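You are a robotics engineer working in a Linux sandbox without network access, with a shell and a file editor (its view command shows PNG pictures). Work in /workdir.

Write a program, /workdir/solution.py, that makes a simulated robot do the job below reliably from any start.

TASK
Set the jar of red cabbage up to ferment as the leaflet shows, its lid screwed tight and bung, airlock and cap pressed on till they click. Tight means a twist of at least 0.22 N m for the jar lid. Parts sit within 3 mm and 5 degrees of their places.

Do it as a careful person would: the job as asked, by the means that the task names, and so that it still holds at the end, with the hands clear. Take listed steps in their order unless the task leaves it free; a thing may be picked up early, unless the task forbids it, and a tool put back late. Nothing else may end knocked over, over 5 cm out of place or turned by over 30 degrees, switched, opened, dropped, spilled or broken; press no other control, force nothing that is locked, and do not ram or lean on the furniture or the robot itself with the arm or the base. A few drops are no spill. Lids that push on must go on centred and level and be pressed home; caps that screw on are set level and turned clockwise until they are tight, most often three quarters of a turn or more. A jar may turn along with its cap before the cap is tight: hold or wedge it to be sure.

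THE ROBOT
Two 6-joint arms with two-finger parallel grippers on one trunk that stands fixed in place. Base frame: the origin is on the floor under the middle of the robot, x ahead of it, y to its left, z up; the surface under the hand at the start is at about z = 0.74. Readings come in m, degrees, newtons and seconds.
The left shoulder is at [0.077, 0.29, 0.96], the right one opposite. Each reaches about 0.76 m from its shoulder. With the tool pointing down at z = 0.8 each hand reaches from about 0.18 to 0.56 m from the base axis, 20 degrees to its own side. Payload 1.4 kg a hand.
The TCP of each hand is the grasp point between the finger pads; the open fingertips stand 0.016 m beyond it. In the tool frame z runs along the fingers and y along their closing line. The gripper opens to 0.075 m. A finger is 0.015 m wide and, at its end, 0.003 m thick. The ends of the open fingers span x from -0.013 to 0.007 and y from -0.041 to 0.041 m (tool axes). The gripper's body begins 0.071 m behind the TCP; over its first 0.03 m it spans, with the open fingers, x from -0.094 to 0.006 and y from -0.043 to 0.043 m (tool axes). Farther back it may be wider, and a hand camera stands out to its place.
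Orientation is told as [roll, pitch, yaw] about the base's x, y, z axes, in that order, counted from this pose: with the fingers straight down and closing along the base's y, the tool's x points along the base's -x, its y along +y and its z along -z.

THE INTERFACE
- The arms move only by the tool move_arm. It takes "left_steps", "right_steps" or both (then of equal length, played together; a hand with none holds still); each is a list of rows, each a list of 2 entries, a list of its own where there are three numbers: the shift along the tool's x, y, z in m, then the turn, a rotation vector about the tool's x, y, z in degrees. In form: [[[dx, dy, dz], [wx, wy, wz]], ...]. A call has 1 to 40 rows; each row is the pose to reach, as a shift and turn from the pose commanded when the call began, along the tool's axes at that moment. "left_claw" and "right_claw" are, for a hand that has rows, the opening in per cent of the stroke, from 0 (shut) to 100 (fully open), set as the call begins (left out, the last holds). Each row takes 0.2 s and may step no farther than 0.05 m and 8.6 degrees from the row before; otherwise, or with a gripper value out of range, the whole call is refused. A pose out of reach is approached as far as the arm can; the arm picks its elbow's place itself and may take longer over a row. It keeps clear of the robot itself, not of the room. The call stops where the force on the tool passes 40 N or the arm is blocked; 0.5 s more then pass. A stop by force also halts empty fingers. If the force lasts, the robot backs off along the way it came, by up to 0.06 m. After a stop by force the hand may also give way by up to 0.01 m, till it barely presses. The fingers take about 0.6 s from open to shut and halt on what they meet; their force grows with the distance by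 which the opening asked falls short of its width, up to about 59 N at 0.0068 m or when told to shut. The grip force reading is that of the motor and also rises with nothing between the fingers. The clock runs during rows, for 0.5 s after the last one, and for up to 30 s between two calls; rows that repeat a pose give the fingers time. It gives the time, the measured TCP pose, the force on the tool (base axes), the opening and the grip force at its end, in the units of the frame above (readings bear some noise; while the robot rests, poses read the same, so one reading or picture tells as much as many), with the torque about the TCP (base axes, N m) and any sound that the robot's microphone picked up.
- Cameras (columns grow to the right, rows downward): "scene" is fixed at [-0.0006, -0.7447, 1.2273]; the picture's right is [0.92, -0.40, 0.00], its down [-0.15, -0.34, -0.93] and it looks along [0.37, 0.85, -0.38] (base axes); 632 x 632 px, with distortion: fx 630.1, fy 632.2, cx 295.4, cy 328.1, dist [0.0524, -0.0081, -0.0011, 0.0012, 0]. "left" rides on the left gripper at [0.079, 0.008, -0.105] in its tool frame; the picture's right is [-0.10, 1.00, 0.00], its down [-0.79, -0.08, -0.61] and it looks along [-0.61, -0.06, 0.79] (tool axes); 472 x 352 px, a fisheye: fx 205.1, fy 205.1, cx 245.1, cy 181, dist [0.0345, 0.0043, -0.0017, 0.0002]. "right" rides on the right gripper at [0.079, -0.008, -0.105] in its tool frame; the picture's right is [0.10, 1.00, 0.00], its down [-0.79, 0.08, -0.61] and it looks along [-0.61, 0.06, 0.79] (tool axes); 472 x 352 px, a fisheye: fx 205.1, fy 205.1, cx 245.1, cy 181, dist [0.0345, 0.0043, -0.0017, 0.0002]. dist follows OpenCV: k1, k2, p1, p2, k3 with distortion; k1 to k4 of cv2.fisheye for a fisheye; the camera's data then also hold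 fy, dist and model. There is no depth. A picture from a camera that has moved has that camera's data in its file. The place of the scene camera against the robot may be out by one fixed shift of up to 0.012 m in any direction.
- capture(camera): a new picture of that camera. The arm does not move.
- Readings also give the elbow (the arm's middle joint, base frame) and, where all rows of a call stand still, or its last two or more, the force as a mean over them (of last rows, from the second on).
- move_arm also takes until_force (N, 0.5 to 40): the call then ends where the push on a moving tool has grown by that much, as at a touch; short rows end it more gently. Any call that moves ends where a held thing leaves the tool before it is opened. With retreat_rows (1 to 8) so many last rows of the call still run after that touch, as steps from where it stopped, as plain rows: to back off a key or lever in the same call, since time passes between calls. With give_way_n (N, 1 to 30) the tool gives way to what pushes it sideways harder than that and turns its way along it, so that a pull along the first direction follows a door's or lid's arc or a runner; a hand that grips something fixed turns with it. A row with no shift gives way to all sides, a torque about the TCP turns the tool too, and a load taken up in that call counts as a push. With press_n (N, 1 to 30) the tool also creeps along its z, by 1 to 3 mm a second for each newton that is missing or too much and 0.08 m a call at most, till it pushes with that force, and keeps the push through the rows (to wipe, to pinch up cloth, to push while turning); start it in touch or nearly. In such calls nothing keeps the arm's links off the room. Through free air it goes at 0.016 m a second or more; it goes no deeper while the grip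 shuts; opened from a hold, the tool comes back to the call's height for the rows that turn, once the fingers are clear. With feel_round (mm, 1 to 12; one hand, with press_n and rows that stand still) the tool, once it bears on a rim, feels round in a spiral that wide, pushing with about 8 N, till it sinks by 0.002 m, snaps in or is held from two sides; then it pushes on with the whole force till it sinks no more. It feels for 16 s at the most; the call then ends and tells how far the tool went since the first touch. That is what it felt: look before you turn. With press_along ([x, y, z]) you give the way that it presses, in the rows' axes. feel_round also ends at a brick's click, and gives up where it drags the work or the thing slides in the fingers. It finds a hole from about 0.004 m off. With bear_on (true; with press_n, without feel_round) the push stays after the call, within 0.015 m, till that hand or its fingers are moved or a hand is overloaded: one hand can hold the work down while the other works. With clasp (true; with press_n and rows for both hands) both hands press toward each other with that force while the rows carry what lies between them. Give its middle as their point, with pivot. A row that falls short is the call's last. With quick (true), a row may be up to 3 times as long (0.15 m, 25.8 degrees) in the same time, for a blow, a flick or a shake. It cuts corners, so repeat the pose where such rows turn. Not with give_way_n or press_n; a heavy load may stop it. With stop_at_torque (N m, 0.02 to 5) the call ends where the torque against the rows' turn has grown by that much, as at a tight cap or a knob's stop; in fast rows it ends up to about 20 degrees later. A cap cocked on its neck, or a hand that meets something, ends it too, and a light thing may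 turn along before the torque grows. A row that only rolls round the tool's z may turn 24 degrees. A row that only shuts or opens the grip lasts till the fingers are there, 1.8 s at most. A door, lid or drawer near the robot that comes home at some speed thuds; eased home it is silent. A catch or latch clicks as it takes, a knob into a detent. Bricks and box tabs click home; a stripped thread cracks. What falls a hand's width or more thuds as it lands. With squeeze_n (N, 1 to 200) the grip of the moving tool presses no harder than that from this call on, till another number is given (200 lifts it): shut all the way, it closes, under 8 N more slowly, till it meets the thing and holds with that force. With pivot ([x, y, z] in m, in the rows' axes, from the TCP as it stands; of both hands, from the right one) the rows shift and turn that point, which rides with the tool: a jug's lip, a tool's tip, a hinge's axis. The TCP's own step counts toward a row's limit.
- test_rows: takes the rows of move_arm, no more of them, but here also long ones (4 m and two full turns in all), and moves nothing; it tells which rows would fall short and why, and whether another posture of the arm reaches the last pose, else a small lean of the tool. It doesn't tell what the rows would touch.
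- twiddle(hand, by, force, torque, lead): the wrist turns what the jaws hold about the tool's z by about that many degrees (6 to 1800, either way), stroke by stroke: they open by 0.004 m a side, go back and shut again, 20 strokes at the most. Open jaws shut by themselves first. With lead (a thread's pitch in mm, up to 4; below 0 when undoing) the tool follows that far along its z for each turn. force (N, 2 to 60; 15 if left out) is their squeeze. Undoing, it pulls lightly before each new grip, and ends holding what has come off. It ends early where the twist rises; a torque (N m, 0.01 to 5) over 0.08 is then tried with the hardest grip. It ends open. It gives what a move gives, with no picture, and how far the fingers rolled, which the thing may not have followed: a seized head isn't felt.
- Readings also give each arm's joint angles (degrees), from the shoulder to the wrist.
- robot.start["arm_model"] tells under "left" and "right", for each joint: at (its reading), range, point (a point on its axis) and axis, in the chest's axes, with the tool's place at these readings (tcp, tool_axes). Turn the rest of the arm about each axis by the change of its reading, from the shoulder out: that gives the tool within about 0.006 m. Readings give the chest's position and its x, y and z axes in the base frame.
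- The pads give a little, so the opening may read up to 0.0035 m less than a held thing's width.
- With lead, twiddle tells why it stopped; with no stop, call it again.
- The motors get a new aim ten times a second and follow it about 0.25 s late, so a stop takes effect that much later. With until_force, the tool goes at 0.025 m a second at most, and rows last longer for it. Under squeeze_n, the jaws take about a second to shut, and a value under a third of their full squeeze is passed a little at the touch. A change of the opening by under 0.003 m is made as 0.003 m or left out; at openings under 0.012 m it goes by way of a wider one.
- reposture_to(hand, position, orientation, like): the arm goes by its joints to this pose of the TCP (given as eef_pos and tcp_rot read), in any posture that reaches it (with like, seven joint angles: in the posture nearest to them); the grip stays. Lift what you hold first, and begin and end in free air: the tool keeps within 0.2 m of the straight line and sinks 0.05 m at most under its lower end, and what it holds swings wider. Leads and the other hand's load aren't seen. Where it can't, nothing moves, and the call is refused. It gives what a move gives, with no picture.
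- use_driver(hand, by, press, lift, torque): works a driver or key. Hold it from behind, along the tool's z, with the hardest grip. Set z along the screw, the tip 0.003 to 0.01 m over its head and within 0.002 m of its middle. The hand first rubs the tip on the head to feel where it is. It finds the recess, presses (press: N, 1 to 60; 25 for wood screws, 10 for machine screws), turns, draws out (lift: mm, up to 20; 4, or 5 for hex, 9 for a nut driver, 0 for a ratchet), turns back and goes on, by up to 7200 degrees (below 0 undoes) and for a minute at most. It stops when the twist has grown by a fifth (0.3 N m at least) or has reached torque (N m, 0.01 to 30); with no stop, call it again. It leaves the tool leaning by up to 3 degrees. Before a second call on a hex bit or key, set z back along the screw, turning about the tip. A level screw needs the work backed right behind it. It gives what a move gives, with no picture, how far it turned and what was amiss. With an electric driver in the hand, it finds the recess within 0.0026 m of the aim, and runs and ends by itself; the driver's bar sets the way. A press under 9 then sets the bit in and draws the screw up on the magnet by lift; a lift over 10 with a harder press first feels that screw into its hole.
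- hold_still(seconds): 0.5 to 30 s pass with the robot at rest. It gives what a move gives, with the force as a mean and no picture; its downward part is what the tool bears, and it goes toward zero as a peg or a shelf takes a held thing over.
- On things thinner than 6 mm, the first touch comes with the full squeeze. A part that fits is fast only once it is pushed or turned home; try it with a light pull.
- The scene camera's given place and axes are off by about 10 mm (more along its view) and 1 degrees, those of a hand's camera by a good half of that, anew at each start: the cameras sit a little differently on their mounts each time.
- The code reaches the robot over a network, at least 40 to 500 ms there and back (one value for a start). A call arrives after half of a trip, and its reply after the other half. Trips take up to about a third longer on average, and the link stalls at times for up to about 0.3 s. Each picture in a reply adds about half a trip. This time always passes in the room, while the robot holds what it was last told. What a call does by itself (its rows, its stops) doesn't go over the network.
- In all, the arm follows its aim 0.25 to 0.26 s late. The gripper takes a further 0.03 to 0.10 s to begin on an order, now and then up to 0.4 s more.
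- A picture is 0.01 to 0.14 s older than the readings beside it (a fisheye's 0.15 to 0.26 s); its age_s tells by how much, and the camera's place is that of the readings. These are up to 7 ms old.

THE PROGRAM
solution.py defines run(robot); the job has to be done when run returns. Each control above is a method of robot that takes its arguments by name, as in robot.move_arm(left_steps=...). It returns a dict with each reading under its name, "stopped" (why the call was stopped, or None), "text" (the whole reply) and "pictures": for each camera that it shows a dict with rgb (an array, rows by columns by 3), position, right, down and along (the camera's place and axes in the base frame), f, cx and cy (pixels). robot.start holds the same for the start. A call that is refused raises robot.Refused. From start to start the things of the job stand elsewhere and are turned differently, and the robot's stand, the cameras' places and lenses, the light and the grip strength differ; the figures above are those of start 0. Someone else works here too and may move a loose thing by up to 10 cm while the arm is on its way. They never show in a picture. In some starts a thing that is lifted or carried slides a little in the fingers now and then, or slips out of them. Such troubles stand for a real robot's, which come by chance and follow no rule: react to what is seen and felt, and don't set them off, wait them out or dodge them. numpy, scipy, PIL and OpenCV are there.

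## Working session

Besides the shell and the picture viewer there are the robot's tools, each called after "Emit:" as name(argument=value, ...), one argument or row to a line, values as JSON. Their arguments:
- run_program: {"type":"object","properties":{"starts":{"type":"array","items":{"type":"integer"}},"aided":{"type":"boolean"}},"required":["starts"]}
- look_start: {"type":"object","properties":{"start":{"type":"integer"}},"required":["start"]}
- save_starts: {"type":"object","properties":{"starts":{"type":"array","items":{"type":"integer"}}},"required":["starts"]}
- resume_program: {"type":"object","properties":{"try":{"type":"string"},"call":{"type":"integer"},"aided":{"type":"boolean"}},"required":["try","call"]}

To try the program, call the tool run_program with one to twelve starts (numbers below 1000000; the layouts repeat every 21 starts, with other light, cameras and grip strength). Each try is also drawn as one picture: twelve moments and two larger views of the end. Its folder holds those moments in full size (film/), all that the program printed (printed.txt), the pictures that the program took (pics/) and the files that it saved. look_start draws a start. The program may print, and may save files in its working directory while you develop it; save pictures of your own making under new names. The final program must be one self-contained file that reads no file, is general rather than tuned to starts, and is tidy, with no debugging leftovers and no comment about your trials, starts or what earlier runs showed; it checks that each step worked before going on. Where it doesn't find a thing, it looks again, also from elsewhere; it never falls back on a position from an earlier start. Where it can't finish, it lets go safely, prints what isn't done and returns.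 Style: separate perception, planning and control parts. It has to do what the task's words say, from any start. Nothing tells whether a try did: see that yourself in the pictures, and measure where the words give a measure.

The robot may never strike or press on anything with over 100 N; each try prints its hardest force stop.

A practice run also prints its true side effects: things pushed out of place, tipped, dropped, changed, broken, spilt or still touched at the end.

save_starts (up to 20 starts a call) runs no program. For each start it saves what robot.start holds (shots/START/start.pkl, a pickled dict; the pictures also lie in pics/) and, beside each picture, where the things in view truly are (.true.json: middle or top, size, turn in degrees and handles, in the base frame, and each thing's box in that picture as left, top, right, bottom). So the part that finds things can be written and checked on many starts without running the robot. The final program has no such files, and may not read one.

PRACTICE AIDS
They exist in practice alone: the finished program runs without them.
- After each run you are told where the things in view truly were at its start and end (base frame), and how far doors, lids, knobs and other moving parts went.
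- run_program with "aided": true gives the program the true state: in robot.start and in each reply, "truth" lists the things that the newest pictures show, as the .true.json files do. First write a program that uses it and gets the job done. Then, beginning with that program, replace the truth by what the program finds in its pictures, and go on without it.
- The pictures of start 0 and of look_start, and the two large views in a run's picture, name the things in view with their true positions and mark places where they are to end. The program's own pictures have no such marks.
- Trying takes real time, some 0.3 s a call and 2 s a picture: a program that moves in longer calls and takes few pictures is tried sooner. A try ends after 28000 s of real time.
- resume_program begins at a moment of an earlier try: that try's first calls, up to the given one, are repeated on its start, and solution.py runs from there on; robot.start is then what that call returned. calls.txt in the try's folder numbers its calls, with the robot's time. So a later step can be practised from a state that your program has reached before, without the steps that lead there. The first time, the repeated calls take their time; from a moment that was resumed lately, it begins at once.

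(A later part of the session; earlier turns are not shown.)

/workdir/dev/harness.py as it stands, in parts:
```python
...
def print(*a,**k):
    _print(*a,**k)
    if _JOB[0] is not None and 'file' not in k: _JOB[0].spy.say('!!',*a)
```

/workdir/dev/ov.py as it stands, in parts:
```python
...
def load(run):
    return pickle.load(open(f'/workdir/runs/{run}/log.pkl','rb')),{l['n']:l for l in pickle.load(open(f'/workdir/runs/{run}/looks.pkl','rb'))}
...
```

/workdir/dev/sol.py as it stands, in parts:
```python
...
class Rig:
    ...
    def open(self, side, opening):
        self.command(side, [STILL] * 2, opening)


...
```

```bash
cd /workdir; awk '/===== float$/{f=1} f' runs/041_start496/trace.txt | awk '/grasp float/{c++} c>=2' | grep -v "^#.*capture right" | head -24 | cut -c1-180; python3 - <<'E'
import pickle
L=pickle.load(open('/workdir/runs/041_start496/looks.pkl','rb'));print([l['n'] for l in L if 445<l['n']<505])
E
python3 dev/ov.py 041_start496 2 120,20,360,240 3 450 485 487 492 494 499 2>&1 | tail -1
```

```text
-- grasp float left
#484 t797 move l n21 d[ 172.4 -451.7  -70. ] {'left_claw': 50.67} -> p[ 450.9   66.5 1082.9] F[-2.6  1.8 -1.1] M[0.04, 0.04, 0.0] w39.5 g0  
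#485 t802 move l n20 d[ 116.5 -400.3  199.8]  -> p[ 213.7 -233.7  825.1] F[-0.1 -0.5  0.3] M[0.01, -0.01, 0.0] w39.5 g0  
#486 capture left
   seen l.float:44/94
-- has_moved float
#487 t805 move l n5 d[ 8.9 -1.4 23.1]  -> p[ 214.2 -238.3  799.2] F[-0.5  1.9  0.3] M[0.03, 0.01, 0.02] w39.5 g0  
#488 capture left
   seen l.float:60/108
#489 t806 move l n3 d[ 4.3 -1.5  9.9]  -> p[ 214.  -241.7  788.9] F[-0.8  3.   0.5] M[-0.02, -0.01, 0.01] w39.5 g0  
#490 t808 move l n3 d[ 0.5 -0.6 -0.4]  -> p[ 212.5 -240.3  787.2] F[ 0.7 -2.1 -0.4] M[0.01, 0.01, 0.0] w39.5 g0  
#491 t810 move l n3 d[0. 0. 0.] {'squeeze_n': 15, 'left_claw': 0.0} -> p[ 213.4 -241.7  788.5] F[-0.2  0.9  0.1] M[-0.04, -0.01, 0.02] w21.1 g13  
#492 t812 move l n6 d[-20.2   2.4 -30.5]  -> p[ 215. -242.  823.] F[ 0.   0.  -0.8] M[-0.06, 0.02, 0.0] w21.1 g14  
#493 capture left
   seen l.float:24/92
   held float true[-158. -277.   54.] tilt0 est[-159.3 -281.3   53. ] tilt0.3 err[-1.3 -4.3 -1. ] inhand [ 1.9 -0.   6.9] sd [1.7 0.3 2.1]
-- bring float
#494 t817 move l n18 d[ 145.7  103.1 -403.3]  -> p[ 323.9   88.8 1091.8] F[ 0.4 -0.4  0.4] M[0.02, -0.03, -0.01] w21.1 g14  
#495 capture left
   seen l.cab:5/87 l.jar:17/74 l.lid:107/109 l.bung:10/19 l.float:21/94 l.airlock:44/65
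   held float true[-55.  41. 333.] tilt2 est[-56.   42.3 321.3] tilt0.7 err[ -1.    1.3 -11.7] inhand [ 1.7 -0.1  7.3] sd [1.3 0.2 1.9]
#496 t819 move l n6 d[-40.1   5.7  69.7]  -> p[ 378.7   47.2 1055.4] F[-0.9  1.2 -1. ] M[0.04, 0.05, -0.01] w21.1 g14  
#497 t824 move r n21 d[284.4 349.2 -42.6] {'right_claw': 100.0} -> p[ 310.4  -52.8 1026.5] F[0.6 0.7 0.2] M[0.02, 0.0, 0.03] w74.7 g0  
#498 capture left
[447, 450, 486, 488, 493, 495, 499]
KeyError: 485
```

```bash
cd /workdir && ls && wc -l src/* && cat src/50_task.py
```

```text
dev
pics
runs
shots
solution.py
src
start0
    18 src/00_head.py
   227 src/10_geometry.py
   353 src/20_vision.py
   323 src/25_world.py
   157 src/28_survey.py
   417 src/30_planning.py
   204 src/40_control.py
   586 src/50_task.py
  2285 total
# =============================================================================
# The task
# =============================================================================

# Poses to survey the table from, for the left arm: bearing and distance from its base, height, twist, tilt.
SURVEY_POSES = np.array([(-35, 0.22, 1.03, -30, 0), (-25, 0.30, 1.04, 0, 10), (-10, 0.40, 1.05, 35, 25),
                         (10, 0.28, 1.03, -40, 8), (30, 0.22, 1.03, 0, 5), (60, 0.30, 1.03, -30, 7),
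                         (75, 0.28, 1.02, 10, 5)])
# What is added to them from one search to the next, so that each looks from elsewhere.
SURVEY_CHANGES = np.array([(0, 0, 0, 0, 0), (-8, 0.04, 0.01, 15, 8), (12, 0.06, 0.02, -20, 15),
                           (-12, 0.0, -0.03, -25, 5)])

# What each part goes onto, and heights of its bottom over the table: where it first meets that,
# where it has surely gone in, where the hand must be able to take it, and where it ends.
Fit = namedtuple("Fit", "base entry inside lowest rest")
FITS = {
    "grid": Fit("jar", 0.150, 0.140, 0.100, 0.100),
    "weight 1": Fit("grid", 0.146, 0.136, 0.134, 0.104),
    "weight 2": Fit("grid", 0.146, 0.136, 0.134, 0.120),
    "lid": Fit("jar", 0.150, 0.1465, 0.1385, 0.1385),
    "bung": Fit("lid", 0.1715, 0.1685, 0.157, 0.157),
    "airlock": Fit("bung", 0.187, 0.181, 0.165, 0.165),
    "float": Fit("airlock", 0.245, 0.235, 0.230, 0.198),
    "cap": Fit("airlock", 0.245, 0.241, 0.232, 0.232),
}
PUSH_FITS, TIGHT_AT_ENTRY = ("bung", "airlock", "cap"), ("bung", "airlock")
STANDOFF = 0.022
# Where a part is aimed, ahead of and beside the middle of its base, one try after another till it goes in.
# Most are short of it, since the soft wrist lets a part slide ahead once it touches.
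AIMS = MM * np.array([(-0.3, 0, 0), (-1.6, 0, 0), (-0.8, 1.7, 0), (-0.8, -1.7, 0), (1.4, 0, 0), (-3, 0, 0),
                      (0.9, 2, 0), (0.9, -2, 0)])
# The cameras make a held part seem a little farther ahead than it is.
SEEMING_LEAD = MM * np.array([0.4, 0, 0])
ATTEMPTS = 7
TUG_FORCE, HARDEST_PUSH = 3, 32
THREAD_PITCH, THREAD_TURN = 0.004, 720 * DEG
CLOSING_TORQUE, TIGHT_TORQUE = 0.12, 0.37
LID_LIFT = 0.008


def survey_joints(side, bearing, distance, height, twist, tilt):
    bearing, twist = MIRROR[side] * bearing * DEG, MIRROR[side] * twist * DEG
    place = np.r_[ARM_BASE[side][:2] + distance * np.array([np.cos(bearing), np.sin(bearing)]), height]
    return solve_joints(side, pose(hand_rotation(bearing + twist, tilt * DEG), place))


def is_gripped(kind, width):
    return 0.75 * GRIPS[kind].width - 2 * MM < width < GRIPS[kind].width + 3 * MM


class Job:
    def __init__(self, robot):
        self.world = World()
        self.rig = Rig(robot, self.world)
        self.first = self.rig.moment_of({side: robot.start["pictures"][side] for side in SIDES})
        self.stack, self.fastened, self.lost, self.searched = ["jar"], set(), set(), set()
        self.cameras, self.searches, self.handicaps = SIDES, 0, Counter()

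    # ---- looking

    def scan(self):
        """Pictures of the table from several poses of each free hand."""
        rig, moments = self.rig, []
        free = [side for side in SIDES if self.world.held_by(side) is None]
        for side in free[::-1][:len(free) - 1]:
            rig.park(side)
        for side in free:
            for values in SURVEY_POSES + SURVEY_CHANGES[self.searches % len(SURVEY_CHANGES)]:
                q = survey_joints(side, *values)
                if joint_room(q) > 0 and rig.room(side).clearance(q)[0] > 0.02:
                    rig.travel(side, q, STROKE)
                    moments.append(rig.capture(side))
            rig.park(side)
        self.searches += 1
        return moments

    def survey(self):
        rig, world = self.rig, self.world
        moments = [self.first] + self.scan()
        for side in SIDES:
            views = [moment.views[side] for moment in moments if side in moment.views]
            world.mounts[side] = calibrate_mount(views, rig.width(side), rig.given_mounts[side])
        build_map(world, moments)
        self.locate(moments)

    def loose_things(self):
        """The things that should be standing or lying on the table."""
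        taken = self.stack[1:] + [self.world.held_by(side) for side in SIDES]
        return [name for name in ("jar",) + PARTS if name not in taken]

    def inspect(self, name):
        """Pictures of a thing on the table from close by and from several sides."""
        rig, thing, moments = self.rig, self.world.things[name], []
        for heading in np.array([-70, 0, 70]) * DEG:
            if plan := plan_close_view(self.world, middle_of(thing.kind, thing.pose), heading):
                side, hand = plan
                with suppress(Trouble):
                    rig.park(other_side(side))
                    rig.go(side, hand, STROKE)
                    moments.append(rig.capture(side))
                    self.world.aim_views(moments[-1])
        return moments

    def relocate(self, name, moments):
        """Put a loose thing where the pictures show it, if they do; returns whether they did."""
        world = self.world
        T = find_on_table(world, name, [view for moment in moments for view in moment.views.values()])
        if T is not None and name == "jar" and name in world.things:
            world.slide(self.stack, 10 * MM, (T - world.things[name].pose)[:3, 3] * [1, 1, 0])
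        elif T is not None:
            world.put(name, T, spread_on_table(T, 10))
        return T is not None

    def locate(self, moments):
        """Find the loose things that are lost, or that these pictures don't show where they were thought to be.

        A part that may have fallen is looked at closely; if it touches another thing, it may be propped up on that.
        """
        world = self.world
        for name in self.loose_things():
            fallen = name in self.lost and name != "jar"
            if fallen or sum(moment.shows(name) for moment in moments) < 2:
                if self.relocate(name, moments) and (fallen or name in TOPPLING):
                    moments = moments + self.inspect(name)
                    self.relocate(name, moments)
                    thing = world.things[name]
                    if elbow_room(world, name, middle_of(thing.kind, thing.pose)[:2]) < 0:
                        world.loosen(name, spread(0, 10, 12), height_of(thing.kind) / 2)
        world.observe(moments)
        self.lost = {name for name in self.loose_things() if not any(moment.shows(name) for moment in moments)}

    def find(self, name):
        """Search the table if anything has been lost from sight; this part and the jar have to turn up."""
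        needed = {name, "jar"}
        if self.lost & needed or self.lost - self.searched:
            moments = self.scan()
            self.searched |= self.lost
            self.world.observe(moments)
            self.locate(moments)
        if self.lost & needed:
            raise Trouble(f"the {min(self.lost & needed)} can't be found")

    def seek_fallen(self, name):
        """Look on the table for a part that has been left on the jar and doesn't show there."""
        moments = self.scan()
        self.world.observe(moments)
        if self.relocate(name, moments):
            self.stack.remove(name)
            self.lost.add(name)
            self.world.set_looks(name, self.world.things[name].kind)
            raise Trouble(f"the {name} has fallen off the jar")

    def look(self, *cameras):
        """Take pictures and refine the estimates, allowing for a slide of what the hands hold."""
        world = self.world
        moment = self.rig.capture(*(cameras or self.cameras))
        for side, view in moment.views.items():
            if name := world.held_by(side):
                world.follow_slide(name, view, GRIPS[world.things[name].kind].height)
        world.observe([moment])
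        self.lost.update(name for name in self.loose_things()[1:] if moment.misses(name))
        return moment

    def sight(self, name, deviation, *cameras, share=0.45):
        """Look, and make sure that a thing is about where it was thought to be."""
        group = self.stack if name in self.stack else [name]
        self.world.slide(group, deviation)
        moment = self.look(*cameras)
        name = group[0]
        self.lost.discard(name)
        if any(moment.shows(member, share) for member in group):
            return
        doubtful = name not in self.searched and (name != "jar" or moment.misses(name))
        if doubtful or self.world.has_moved(name, moment):
            self.lost.add(name)
            raise Trouble(f"the {name} isn't where it was")

    def post_observer(self, side, name):
        """Have the other hand's camera watch a part's place from the side, if it can."""
        rig, other, fit = self.rig, other_side(side), FITS[name]
        rig.opening[other] = STROKE
        below = 0 if name in PARTS[4:] else fit.entry
        view = plan_view(rig.room(other), self.seat(name, fit.entry)[:3, 3], rig.heading(side), below)
        self.cameras = (side,)
        if view is not None:
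            with suppress(Unreachable):
                rig.go(other, view, STROKE)
                self.cameras = SIDES

    # ---- picking up

    def seat(self, name, height, base=None):
        """Pose of a part at this height over the middle of what it goes onto, or of another base."""
        base = self.world.things[base or FITS[name].base]
        return standing(carry(base.pose, UP * height_of(base.kind)), TABLE_Z + height)

    def lifts(self, name):
        fit = FITS[name]
        return np.linspace(0, fit.entry + STANDOFF - fit.lowest, 3)

    def close_in(self, name, side, hand, opening):
        """Bring a hand down to its pose at a thing, by sight."""
        rig, thing = self.rig, self.world.things[name]
        hold = inverse(thing.pose) @ hand
        lift = UP * pick_lift(thing.kind, thing.pose)
        rig.park(other_side(side))
        rig.go(side, shifted(hand, lift), opening)
        self.sight(name, 4 * MM, side, share=0.7 if name in SLENDER else 0.45)
        if joint_room(self.world.joints_for(side, thing.pose @ hold)) < -2 * DEG:
            raise Unreachable(side, f"the {name} is harder to reach than it seemed")
        rig.line(side, shifted(thing.pose @ hold, lift / 3))
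        self.sight(name, 0.0, side, share=0.3)
        self.searched.discard(name)
        rig.settle(side, thing.pose @ hold, 1.2 * MM)

    def grasp(self, name, side, hand):
        thing = self.world.things[name]
        grip = GRIPS[thing.kind]
        self.close_in(name, side, hand, open_width(thing.kind, thing.pose))
        if not is_gripped(thing.kind, self.rig.shut(side, grip.squeeze)):
            raise Trouble(f"the fingers missed the {name}")
        if name in self.stack:
            self.stack.remove(name)
        else:
            thing.resting = thing.pose
        self.world.grip(name, side, self.rig.q, grip.height)

    def tug(self, name):
        """Pull a thing over the table to where it can be gripped."""
        rig, world, thing = self.rig, self.world, self.world.things[name]
        plan = plan_tug(world, name)
        if plan is None:
            raise Trouble(f"the {name} is out of reach")
        side, hand, opening, twist = plan
        self.close_in(name, side, hand, opening)
        hand, force = rig.tool(side), np.zeros(3)
        if opening:
            rig.shut(side, TUG_FORCE)
        else:
            hand, force = shifted(hand, -HOOK_GAP * UP), -TUG_FORCE * UP
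        path = [nudged(hand, share * twist) for share in np.r_[np.zeros(4), np.linspace(0, 1, 20)]]
        rig.lead(side, [rig.loaded_joints(side, T, FINGERTIP, force) for T in path])
        rig.open(side, opening)
        world.put(name, path[-1] @ inverse(hand) @ thing.pose, spread_on_table(thing.pose, 10))
        rig.lead(side, rig.way_to(side, world.joints_for(side, shifted(path[-1], 0.04 * UP))))
        self.sight(name, 0.0, side)

    def take(self, name):
        """Get a part into a hand in such a way that it can be fitted."""
        for _ in range(4):
            thing = self.world.things[name]
            plan = plan_pick(self.world, name, self.seat(name, FITS[name].lowest), self.lifts(name), self.handicaps)
            if plan is None:
                self.tug(name)
                continue
            lift = pick_lift(thing.kind, thing.pose)
            self.grasp(name, plan.side, plan.hand)
            self.withdraw(plan.side, lift)
            self.look(plan.side)
            if plan.relay is None:
                return
            self.put_down(name, plan.relay)
        raise Trouble(f"the {name} can't be gripped in a useful way")

    # ---- carrying and putting down

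    def hand_for(self, name, seat):
        """Tool pose near the present one at which a held thing is on the seat."""
        now = self.rig.pose_of(name)
        return pose(swing(now[:3, 2], seat[:3, 2]) @ now[:3, :3], seat[:3, 3]) @ inverse(self.world.things[name].pose)

    def release(self, name, deviations, rest=None):
        thing = self.world.things[name]
        side = thing.holder
        self.world.let_go(name, self.rig.q, deviations, rest)
        self.rig.open(side, GRIPS[thing.kind].width + 2 * RELEASE_PLAY)

    def withdraw(self, side, height=0.04):
        self.rig.line(side, shifted(self.rig.tool(side), UP * height))

    def put_down(self, name, *wishes):
        """Put a held thing on the table: at a pose wished for, else where it was, else at any free place.

        A part that is laid on its side may tip as the fingers open, and so is looked at closely.
        """
        rig, thing = self.rig, self.world.things[name]
        side = thing.holder
        spots = [*wishes, thing.resting, *relay_spots(self.world, name, thing.resting)]
        plan = plan_put_down(rig.room(side, laden=False), name, spots)
        if plan is None:
            raise Trouble(f"there is no place for the {name}")
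        spot, hand = plan
        touching = hand @ thing.pose
        rig.go(side, shifted(hand, 0.04 * UP))
        self.look(side)
        for height in (5 * MM, -1 * MM):
            rig.line(side, self.hand_for(name, shifted(touching, height * UP)))
        self.release(name, spread_on_table(spot, 3), spot)
        self.withdraw(side, pick_lift(thing.kind, spot))
        if name in TOPPLING and is_lying(spot):
            moments = self.inspect(name)
            self.relocate(name, moments)
            self.world.observe(moments)
        else:
            self.sight(name, 0.0, side)

    def over_seat(self, name):
        """Tool pose that has a held part over its place. If it is held too badly for that, it is put down."""
        thing, lifts = self.world.things[name], self.lifts(name)
        side = thing.holder
        hand = plan_place(self.rig.room(side, laden=False), thing.pose, self.seat(name, FITS[name].lowest), lifts)
        if hand is None:
            self.put_down(name)
            raise Unreachable(side, f"the {name} can't be fitted as it was held")
        return shifted(hand, lifts[-1] * UP)

    def bring(self, name):
        """Carry a part over the jar, stopping short of it to see that it is still there."""
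        rig, side = self.rig, self.world.things[name].holder
        hand = self.over_seat(name)
        short = shifted(hand, 0.04 * UP - 0.07 * outward(side, hand))
        rig.go(side, short if np.isfinite(rig.room(side).strain(short)) else hand)
        self.sight("jar", 4 * MM, side)
        rig.go(side, self.over_seat(name))
        self.post_observer(side, name)
        self.sight("jar", 2 * MM)

    # ---- fitting

    def offset(self, name, base=None):
        """Where the bottom of a part is: sideways from its place, and over the table."""
        return self.rig.pose_of(name)[:3, 3] - self.seat(name, 0, base)[:3, 3]

    def line_up(self, name, height, base, aim):
        """Hold a part upright at this height and off the middle of a base by aim, correcting by sight."""
        rig, thing = self.rig, self.world.things[name]
        for tolerance in np.linspace(0.7, 1.1, 5):
            goal = shifted(self.seat(name, height, base), aim)
            rig.settle(thing.holder, self.hand_for(name, goal), point=thing.pose[:3, 3])
            if thing.kind == "weight" and height < FITS[name].entry:
                self.world.slide(self.stack[1:], 1.5 * MM)
            self.look()
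            tilt = angle_between(rig.pose_of(name)[:3, 2], UP)
            if length((self.offset(name, base) - aim)[:2]) < tolerance * MM and tilt < 1.2 * tolerance * DEG:
                break

    def is_in(self, name):
        """Look whether a held part has gone into its place all round."""
        self.look()
        offset, tilt = self.offset(name), angle_between(self.rig.pose_of(name)[:3, 2], UP)
        high_side = offset[2] + SHAPES[self.world.things[name].kind][0][0] * max(tilt - 3 * DEG, 0)
        return length(offset[:2]) < 6 * MM and high_side < (FITS[name].entry + FITS[name].inside) / 2 + 0.3 * MM

    def enter(self, name):
        """Line a held part up over its place and lower it till it has gone in."""
        rig, fit, thing = self.rig, FITS[name], self.world.things[name]
        rig.sounds = ""
        for aim in AIMS @ rot_z(rig.heading(thing.holder)).T:
            self.line_up(name, fit.entry + 4.5 * MM, fit.base, aim)
            goal = shifted(self.seat(name, fit.inside - 1.5 * MM), aim)
            rig.line(thing.holder, self.hand_for(name, goal), step=3 * MM)
            if self.is_in(name):
                return
            if name in TIGHT_AT_ENTRY:
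                rig.press(thing.holder, thing.pose[:3, 3], 3, self.offset(name)[2] - fit.inside + 1 * MM)
                if self.is_in(name):
                    return
            self.withdraw(thing.holder, 6 * MM)
            self.world.loosen_in_hand(name, GRIPS[thing.kind].height, 0.7)
        self.withdraw(thing.holder)
        self.put_down(name)
        raise Trouble(f"the {name} doesn't go in")

    def lower(self, name):
        """Take a part that has gone in as far down as the fingers have room, and centre it there.

        A weight is centred in the jar, and so draws the grid there by its stem. As its hole has some play,
        the second weight is held a little to the far side of wherever the first has come to lie.
        """
        rig, world, fit = self.rig, self.world, FITS[name]
        thing = world.things[name]
        base = "jar" if thing.kind == "weight" else fit.base
        aim = rot_z(rig.heading(thing.holder)) @ SEEMING_LEAD
        if name == "weight 2":
            aim[:2] -= np.clip(0.5 * self.offset("weight 1", base)[:2], -0.7 * MM, 0.7 * MM)
        room = rig.room(thing.holder, laden=False)
        room.opening = GRIPS[thing.kind].width + 2 * RELEASE_PLAY
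        heights = np.arange(max(self.offset(name)[2], fit.rest + 2 * MM), fit.rest + 1.5 * MM, -1 * MM)
        hands = np.array([self.hand_for(name, self.seat(name, height)) for height in heights])
        q = world.joints_for(thing.holder, hands)
        free = ((room.clearance(q) > 2 * MM) & (joint_room(q) > 0)) | (heights > fit.lowest - 1.5 * MM)
        lowest = np.cumprod(free).sum() - 1
        rig.line(thing.holder, hands[lowest], step=6 * MM)
        self.line_up(name, heights[lowest], base, aim)

    def leave(self, name, height):
        """Let go of a part that stays on the jar at this height, and take the hand away."""
        world, fit = self.world, FITS[name]
        side = world.things[name].holder
        self.release(name, spread(1, 1, 1))
        world.attach(name, fit.base, height, spread(0.5, 1, 0.5))
        self.stack.append(name)
        self.withdraw(side, max(0.04, fit.entry - fit.lowest))

    def press_home(self, name):
        """Press a held part down till it clicks or the arm can do no more, and let go of it."""
        rig, thing, rest = self.rig, self.world.things[name], FITS[name].rest
        rig.shut(thing.holder, 40)
        force = rig.press(thing.holder, thing.pose[:3, 3], HARDEST_PUSH, self.offset(name)[2] - rest + 5 * MM)
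        if not rig.snapped() and not self.is_in(name):
            raise Trouble(f"the {name} has slipped off its seat")
        if rig.snapped() or force >= HARDEST_PUSH:
            self.fastened.add(name)
        self.leave(name, rest if name in self.fastened else max(self.offset(name)[2], rest))

    def press_again(self, name):
        plan = plan_press(self.world, name)
        if plan is None:
            raise Trouble(f"the {name} can't be gripped again")
        self.grasp(name, plan.side, plan.hand)
        self.rig.sounds = ""
        self.press_home(name)
        self.post_observer(plan.side, name)
        if name not in self.fastened:
            raise Trouble(f"the {name} didn't click")

    # ---- the lid

    def on_knob(self, heading, tilt, rise=0.0):
        lid = self.world.things["lid"].pose
        return standing(lid[:2, 3], lid[2, 3] + rise) @ hand_on("lid", heading, tilt)

    def turn_lid(self, stroke, torques):
        """One clockwise stroke, which adds its readings to torques. Returns whether the lid is tight.

        Once the twist rises, the hand bears down on the jar so that this doesn't turn along.
        """
        rig, (side, tilt, first, last) = self.rig, stroke
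        heading, twist = first, 0.0

        def rise(heading):
            return THREAD_PITCH * (heading - first) / (2 * np.pi)

        while heading > last + 1 * DEG and twist < TIGHT_TORQUE:
            closing = twist > CLOSING_TORQUE
            sweep = min(heading - last, (15 if not closing else 3 if twist < 0.3 else 2) * DEG)
            path = [rig.loaded_joints(side, self.on_knob(a, tilt, rise(a)), GRASP_POINT, -UP * (12 if closing else 3))
                    for a in np.linspace(heading, heading - sweep, 4)]
            rig.lead(side, rig.way_to(side, path[0]) + path[1:])
            heading -= sweep
            torques.append(rig.reply[side + "_ft_torque"][2])
            twist = min(torques[-1] - np.median(torques), np.inf if closing else TIGHT_TORQUE - 0.01)
        tight = twist >= TIGHT_TORQUE
        unloaded = self.on_knob(heading + 3 * DEG * tight, tilt, rise(heading))
        rig.lead(side, rig.way_to(side, self.world.joints_for(side, unloaded)))
        rig.open(side, KNOB_OPENING)
        self.world.slide(["lid"], 0.0, UP * rise(heading))
        return tight

    def screw_lid(self):
        rig, world = self.rig, self.world
        stroke = plan_stroke(world, self.seat("lid", FITS["lid"].rest))
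        if stroke is None:
            raise Trouble("no hand can turn the lid")
        side, tilt, first, last = stroke
        rig.park(other_side(side))
        rig.go(side, self.on_knob(first, tilt, 0.03), KNOB_OPENING)
        self.sight("lid", 4 * MM, side)
        rig.line(side, self.on_knob(first, tilt, LID_LIFT))
        torques = [0.0] * 3
        for _ in range(int(1.4 * THREAD_TURN / (first - last)) + 2):
            world.loosen("lid", spread(0.1, 1.5, 0.1))
            self.sight("lid", 2 * MM, side)
            rig.settle(side, self.on_knob(first, tilt), 1.2 * MM)
            if not is_gripped("lid", rig.shut(side, GRIPS["lid"].squeeze)):
                raise Trouble("the fingers missed the lid's knob")
            if self.turn_lid(stroke, torques):
                self.fastened.add("lid")
                self.withdraw(side)
                return self.post_observer(side, "lid")
            self.withdraw(side, LID_LIFT)
            headings = np.linspace(last, first, int((first - last) / (6 * DEG)) + 2)
            rig.follow(side, world.joints_for(side, self.on_knob(headings, tilt, LID_LIFT)))
        raise Trouble("the lid doesn't get tight")

    # ---- the steps

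    def check(self, name):
        """Make sure by eye that a part sits on the jar, low enough and level."""
        world, fit = self.world, FITS[name]
        if name == "float":
            world.set_looks(name, "sunk float")
        world.slide(self.stack, 2 * MM)
        if fit.base == "grid":
            world.slide(self.stack[1:], 2 * MM)
        world.attach(name, fit.base, fit.rest, spread(0.5 if name in self.fastened else 1.5, 3, 2))
        seen = self.look().shows(name)
        high, tilt = self.offset(name)[2] - fit.rest, angle_between(world.things[name].pose[:3, 2], UP)
        if seen and (high > 3 * MM or tilt > 5 * DEG):
            self.fastened.discard(name)
            raise Trouble(f"the {name} sits {high / MM:.0f} mm high and {tilt / DEG:.0f} degrees askew")
        if not seen and name not in self.fastened:
            self.seek_fallen(name)
        world.attach(name, fit.base, fit.rest, spread(0.3 if name in self.fastened else 1.0, 0.5, 0.3))
        if name in ("weight 2", "float"):
            for hidden in ("grid", "weight 1", "weight 2", name):
                world.set_looks(hidden)

    def fit(self, name):
        """Do what is left to do for one part."""
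        self.find(name)
        if name in self.stack and name not in self.fastened and not self.look().shows(name):
            self.seek_fallen(name)
        if name not in self.stack:
            if self.world.things[name].holder is None:
                self.take(name)
            self.bring(name)
            self.enter(name)
            if name in PUSH_FITS:
                self.press_home(name)
            elif name == "lid":
                self.leave(name, FITS[name].inside)
            else:
                self.lower(name)
                self.leave(name, FITS[name].rest)
        if name == "lid" and name not in self.fastened:
            self.screw_lid()
        if name in PUSH_FITS and name not in self.fastened:
            self.press_again(name)
        self.check(name)

    def note_slip(self, name):
        """A part has left the fingers: right over its place it has probably dropped in, elsewhere it is lost."""
        if length(self.offset(name)[:2]) < 5 * MM:
            self.leave(name, FITS[name].inside)
        else:
            self.world.let_go(name, self.rig.q, spread(1, 1, 1), standing((0, 0)))
            self.lost.add(name)

    def recover(self):
        """Get both hands into free air, and note what they have lost."""
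        rig, world = self.rig, self.world
        for side in SIDES:
            with suppress(Trouble):
                rig.relax(side)
                name = world.held_by(side)
                if name and not is_gripped(world.things[name].kind, rig.width(side)):
                    self.note_slip(name)
                if world.held_by(side) is None and rig.opening[side] == 0:
                    rig.open(side, min(rig.width(side) + 0.016, STROKE))
                if rig.room(side).clearance(rig.q[side])[0] < 0.03:
                    self.withdraw(side, 0.05)

    def complete(self, name):
        self.searched, self.handicaps = set(), Counter()
        for _ in range(ATTEMPTS):
            try:
                return self.fit(name)
            except Trouble as trouble:
                print(f"Fitting the {name}: {trouble}.")
                if isinstance(trouble, Unreachable):
                    self.handicaps[trouble.side] += 0.7
                self.recover()
        raise Trouble(f"the {name} could not be fitted")

    def finish(self):
        """Put down what the hands still hold and take them away from the work."""
        for side in SIDES * 3:
            try:
                if name := self.world.held_by(side):
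                    self.put_down(name)
                self.rig.park(side)
            except Trouble:
                self.recover()


def run(robot):
    job, left = Job(robot), list(PARTS)
    try:
        job.survey()
        while left:
            job.complete(left[0])
            left.pop(0)
    except Exception as trouble:
        print(f"Giving up ({trouble}). Not fitted: {', '.join(left)}.")
    job.finish()
```

```bash
cd /workdir && cat src/40_control.py && python3 dev/ov.py 041_start496 2 120,20,360,240 3 450 486 488 493 495 499
```

```text
# =============================================================================
# Control: moving, gripping and looking
# =============================================================================


class Trouble(Exception):
    """Something did not go as planned; the step may be tried anew."""


class Unreachable(Trouble):
    """An arm can't get somewhere, and hasn't set out."""

    def __init__(self, side, message):
        super().__init__(message)
        self.side = side


def read_pose(reply, side):
    R = Rotation.from_euler("xyz", reply[side + "_tcp_rot"], degrees=True).as_matrix()
    return pose(R @ FINGERS_DOWN, reply[side + "_eef_pos"])


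def as_row(T):
    return [T[:3, 3].tolist(), (rot_vector(T[:3, :3]) / DEG).tolist()]


STILL = as_row(np.eye(4))

# How far each joint gives under a torque (rad per N m): in its motor, which is read, and beyond it.
MOTOR_GIVE = np.array([0.1, 0.1, 0.1, 4.0, 4.0, 5.0]) * DEG
LINK_GIVE = np.array([0.04, 0.05, 0.18, 0.4, 0.8, 0.5]) * DEG

# The arm counts as blocked once its command leads it by 0.1 m. A push that leans a little outward
# bends the wrist less, so that more force is to be had within that lead.
LONGEST_LEAD = 0.093
PRESS_LEAN = 0.12


class Rig:
    """The robot's arms and cameras. The tool poses that it takes and gives are true ones, as estimated."""

    def __init__(self, robot, world):
        self.robot, self.world = robot, world
        self.opening = dict.fromkeys(SIDES, STROKE)
        self.white, self.sounds = {}, ""
        self._note(robot.start)
        self.aim = dict(self.read)
        self.given_mounts = {side: inverse(self.read[side]) @ View(robot.start["pictures"][side]).given_pose
                             for side in SIDES}

    def _note(self, reply):
        self.reply = reply
        self.sounds += str(reply.get("heard") or "")
        self.read = {side: read_pose(reply, side) for side in SIDES}
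        self.q = {side: solve_joints(side, self.read[side]) for side in SIDES}

    def tool(self, side):
        return self.world.tool(side, self.q[side])

    def heading(self, side):
        """The level direction in which a hand points, at right angles to its closing line."""
        return heading_of(self.tool(side)[:3, 1]) - np.pi / 2

    def pose_of(self, name):
        return self.world.pose_of(name, self.q)

    def width(self, side):
        return self.reply[side + "_grip_width"]

    def force(self, side):
        return np.array(self.reply.get(side + "_mean force", self.reply[side + "_force"]))

    def room(self, side, **options):
        return Room(self.world, side, max(self.opening[side], self.width(side)), self.q, **options)

    def moment_of(self, pictures):
        views = {camera: View(picture) for camera, picture in pictures.items()}
        for camera, view in views.items():
            white = view.table_colour()
            if white is not None:
                self.white[camera] = white
            view.balance(self.white.get(camera, np.array([200.0, 190.0, 165.0])))
        return Moment(dict(self.q), views)

    def capture(self, *cameras):
        return self.moment_of({camera: self.robot.capture(camera=camera)["pictures"][camera] for camera in cameras})

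    def command(self, side, rows, opening=None, **options):
        """One call of move_arm."""
        if opening is not None:
            self.opening[side] = opening
            options[side + "_claw"] = float(np.clip(100 * opening / STROKE, 0, 100))
        try:
            self._note(self.robot.move_arm(**{side + "_steps": rows}, **options))
        except self.robot.Refused as refusal:
            raise Trouble(f"a move of the {side} arm was refused: {refusal}") from refusal
        if self.reply["stopped"]:
            self.aim[side] = self.read[side]
            raise Trouble(f"the {side} arm was stopped: {self.reply['stopped']}")

    def lead(self, side, path, rest=2, opening=None):
        """Command rows of joint readings and rest at the last one, even if a load holds the arm back."""
        tools = forward(side, np.array(list(path) + [path[-1]] * rest))
        for chunk in np.array_split(tools, -(-len(tools) // 40)):
            self.command(side, [as_row(T) for T in inverse(self.aim[side]) @ chunk], opening)
            self.aim[side], opening = chunk[-1], None

    def way_to(self, side, goal):
        return list(joint_line(solve_joints(side, self.aim[side]), goal, 3 * DEG))

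    def relax(self, side):
        """Stop pushing on anything."""
        self.lead(side, self.way_to(side, self.q[side]))

    def follow(self, side, path, **options):
        """Run through rows of joint readings in free air. Later moves make up for how the arm trails."""
        self.lead(side, path, **options)
        lag = twist_between(self.aim[side], self.read[side])
        self.aim[side] = nudged(self.aim[side], lag / 2 if length(lag[:3]) < 8 * MM else lag)
        if length(lag[:3]) > 0.03:
            raise Trouble(f"the {side} arm didn't get where it should")

    def line(self, side, goal, step=0.012, **options):
        """Move the tool straight to a pose."""
        start = self.tool(side)
        twist = twist_between(start, goal)
        count = int(max(length(twist[:3]) / step, length(twist[3:]) / (3 * DEG))) + 1
        poses = np.array([nudged(start, twist * (i + 1) / count) for i in range(count)])
        self.follow(side, self.world.joints_for(side, poses), **options)

    def settle(self, side, goal, tolerance=0.6 * MM, point=GRASP_POINT):
        """Move to a pose close by, and again while friction leaves a point of the tool off sideways."""
        for _ in range(5):
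            self.line(side, goal)
            if length((carry(self.tool(side), point) - carry(goal, point))[:2]) < tolerance:
                break

    def travel(self, side, goal, opening=None):
        """Go to joint readings by a way that is clear of the room."""
        room = self.room(side)
        room.opening = max(room.opening, opening or 0)
        corners = plan_path(room, self.q[side], goal, WIDE_BERTH) or plan_path(room, self.q[side], goal, NARROW_BERTH)
        if corners is None:
            raise Unreachable(side, f"no clear way for the {side} arm")
        path = [self.q[side]]
        for corner in corners:
            tools = forward(side, joint_line(path[-1], corner, 1 * DEG))
            steps = np.array([twist_between(a, b) for a, b in zip(tools, tools[1:])] + [np.zeros(6)])
            fastest = max(length(steps[:, :3]).max() / 0.035, length(steps[:, 3:]).max() / (7 * DEG), 1 / 6)
            path += list(joint_line(path[-1], corner, 1 * DEG / fastest)) + [corner]
        self.follow(side, path[1:], opening=opening)

    def go(self, side, T, opening=None):
        self.travel(side, self.world.joints_for(side, T), opening)

    def park(self, side):
        if np.abs(self.q[side] - PARKED[side]).max() > 2 * DEG:
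            self.travel(side, PARKED[side])

    def loaded_joints(self, side, T, point, force):
        """Joints to command so that a point of the tool at T exerts a force."""
        q = self.world.joints_for(side, T)
        return q + (MOTOR_GIVE + LINK_GIVE) * load_torques(side, q, point, force)

    def press(self, side, point, most, travel):
        """Push a point of the tool down, ever harder, till something snaps home.

        The soft joints are led ahead by what they will give. Ends unloaded; returns the force reached.
        """
        start, idle = self.tool(side), self.force(side)
        way = PRESS_LEAN * outward(side, start) - UP
        torques = load_torques(side, self.q[side], point, way)
        give = load_torques(side, self.q[side], point, -UP) @ ((MOTOR_GIVE + LINK_GIVE) * torques)
        sunk, force, felt, trim = 0.0, 0.0, np.zeros(3), np.zeros(3)
        while not self.snapped() and felt[2] < most and force < most + 8 and sunk < travel:
            force += min(2.5, (3 * MM if force < 2 else 6 * MM) / max(give, 1e-4))
            goal = self.loaded_joints(side, shifted(start, -sunk * UP), point, force * way + trim)
            if length((forward(side, goal) - self.read[side])[:3, 3]) > LONGEST_LEAD:
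                break
            try:
                self.lead(side, self.way_to(side, goal))
            except Trouble:
                break
            felt = self.force(side) - idle
            bent = LINK_GIVE * torques * np.clip(felt[2], 0, force)
            depth = (carry(start, point) - carry(self.world.tool(side, self.q[side] - bent), point))[2]
            force, sunk = max(force - (depth - sunk) / max(give, 5e-4), 0), depth
            aside = felt + felt[2] * way
            if felt[2] > 3 and length(aside) > 1:
                trim = np.clip(trim + 0.4 * (aside - unit(aside)), -6, 6)
        self.lead(side, self.way_to(side, self.world.joints_for(side, shifted(start, -sunk * UP))))
        return felt[2]

    def snapped(self):
        return "snap" in self.sounds or "click" in self.sounds

    def shut(self, side, squeeze):
        self.command(side, [STILL] * 3, 0.0, squeeze_n=squeeze)
        return self.width(side)

    def open(self, side, opening):
        self.command(side, [STILL] * 2, opening)
```

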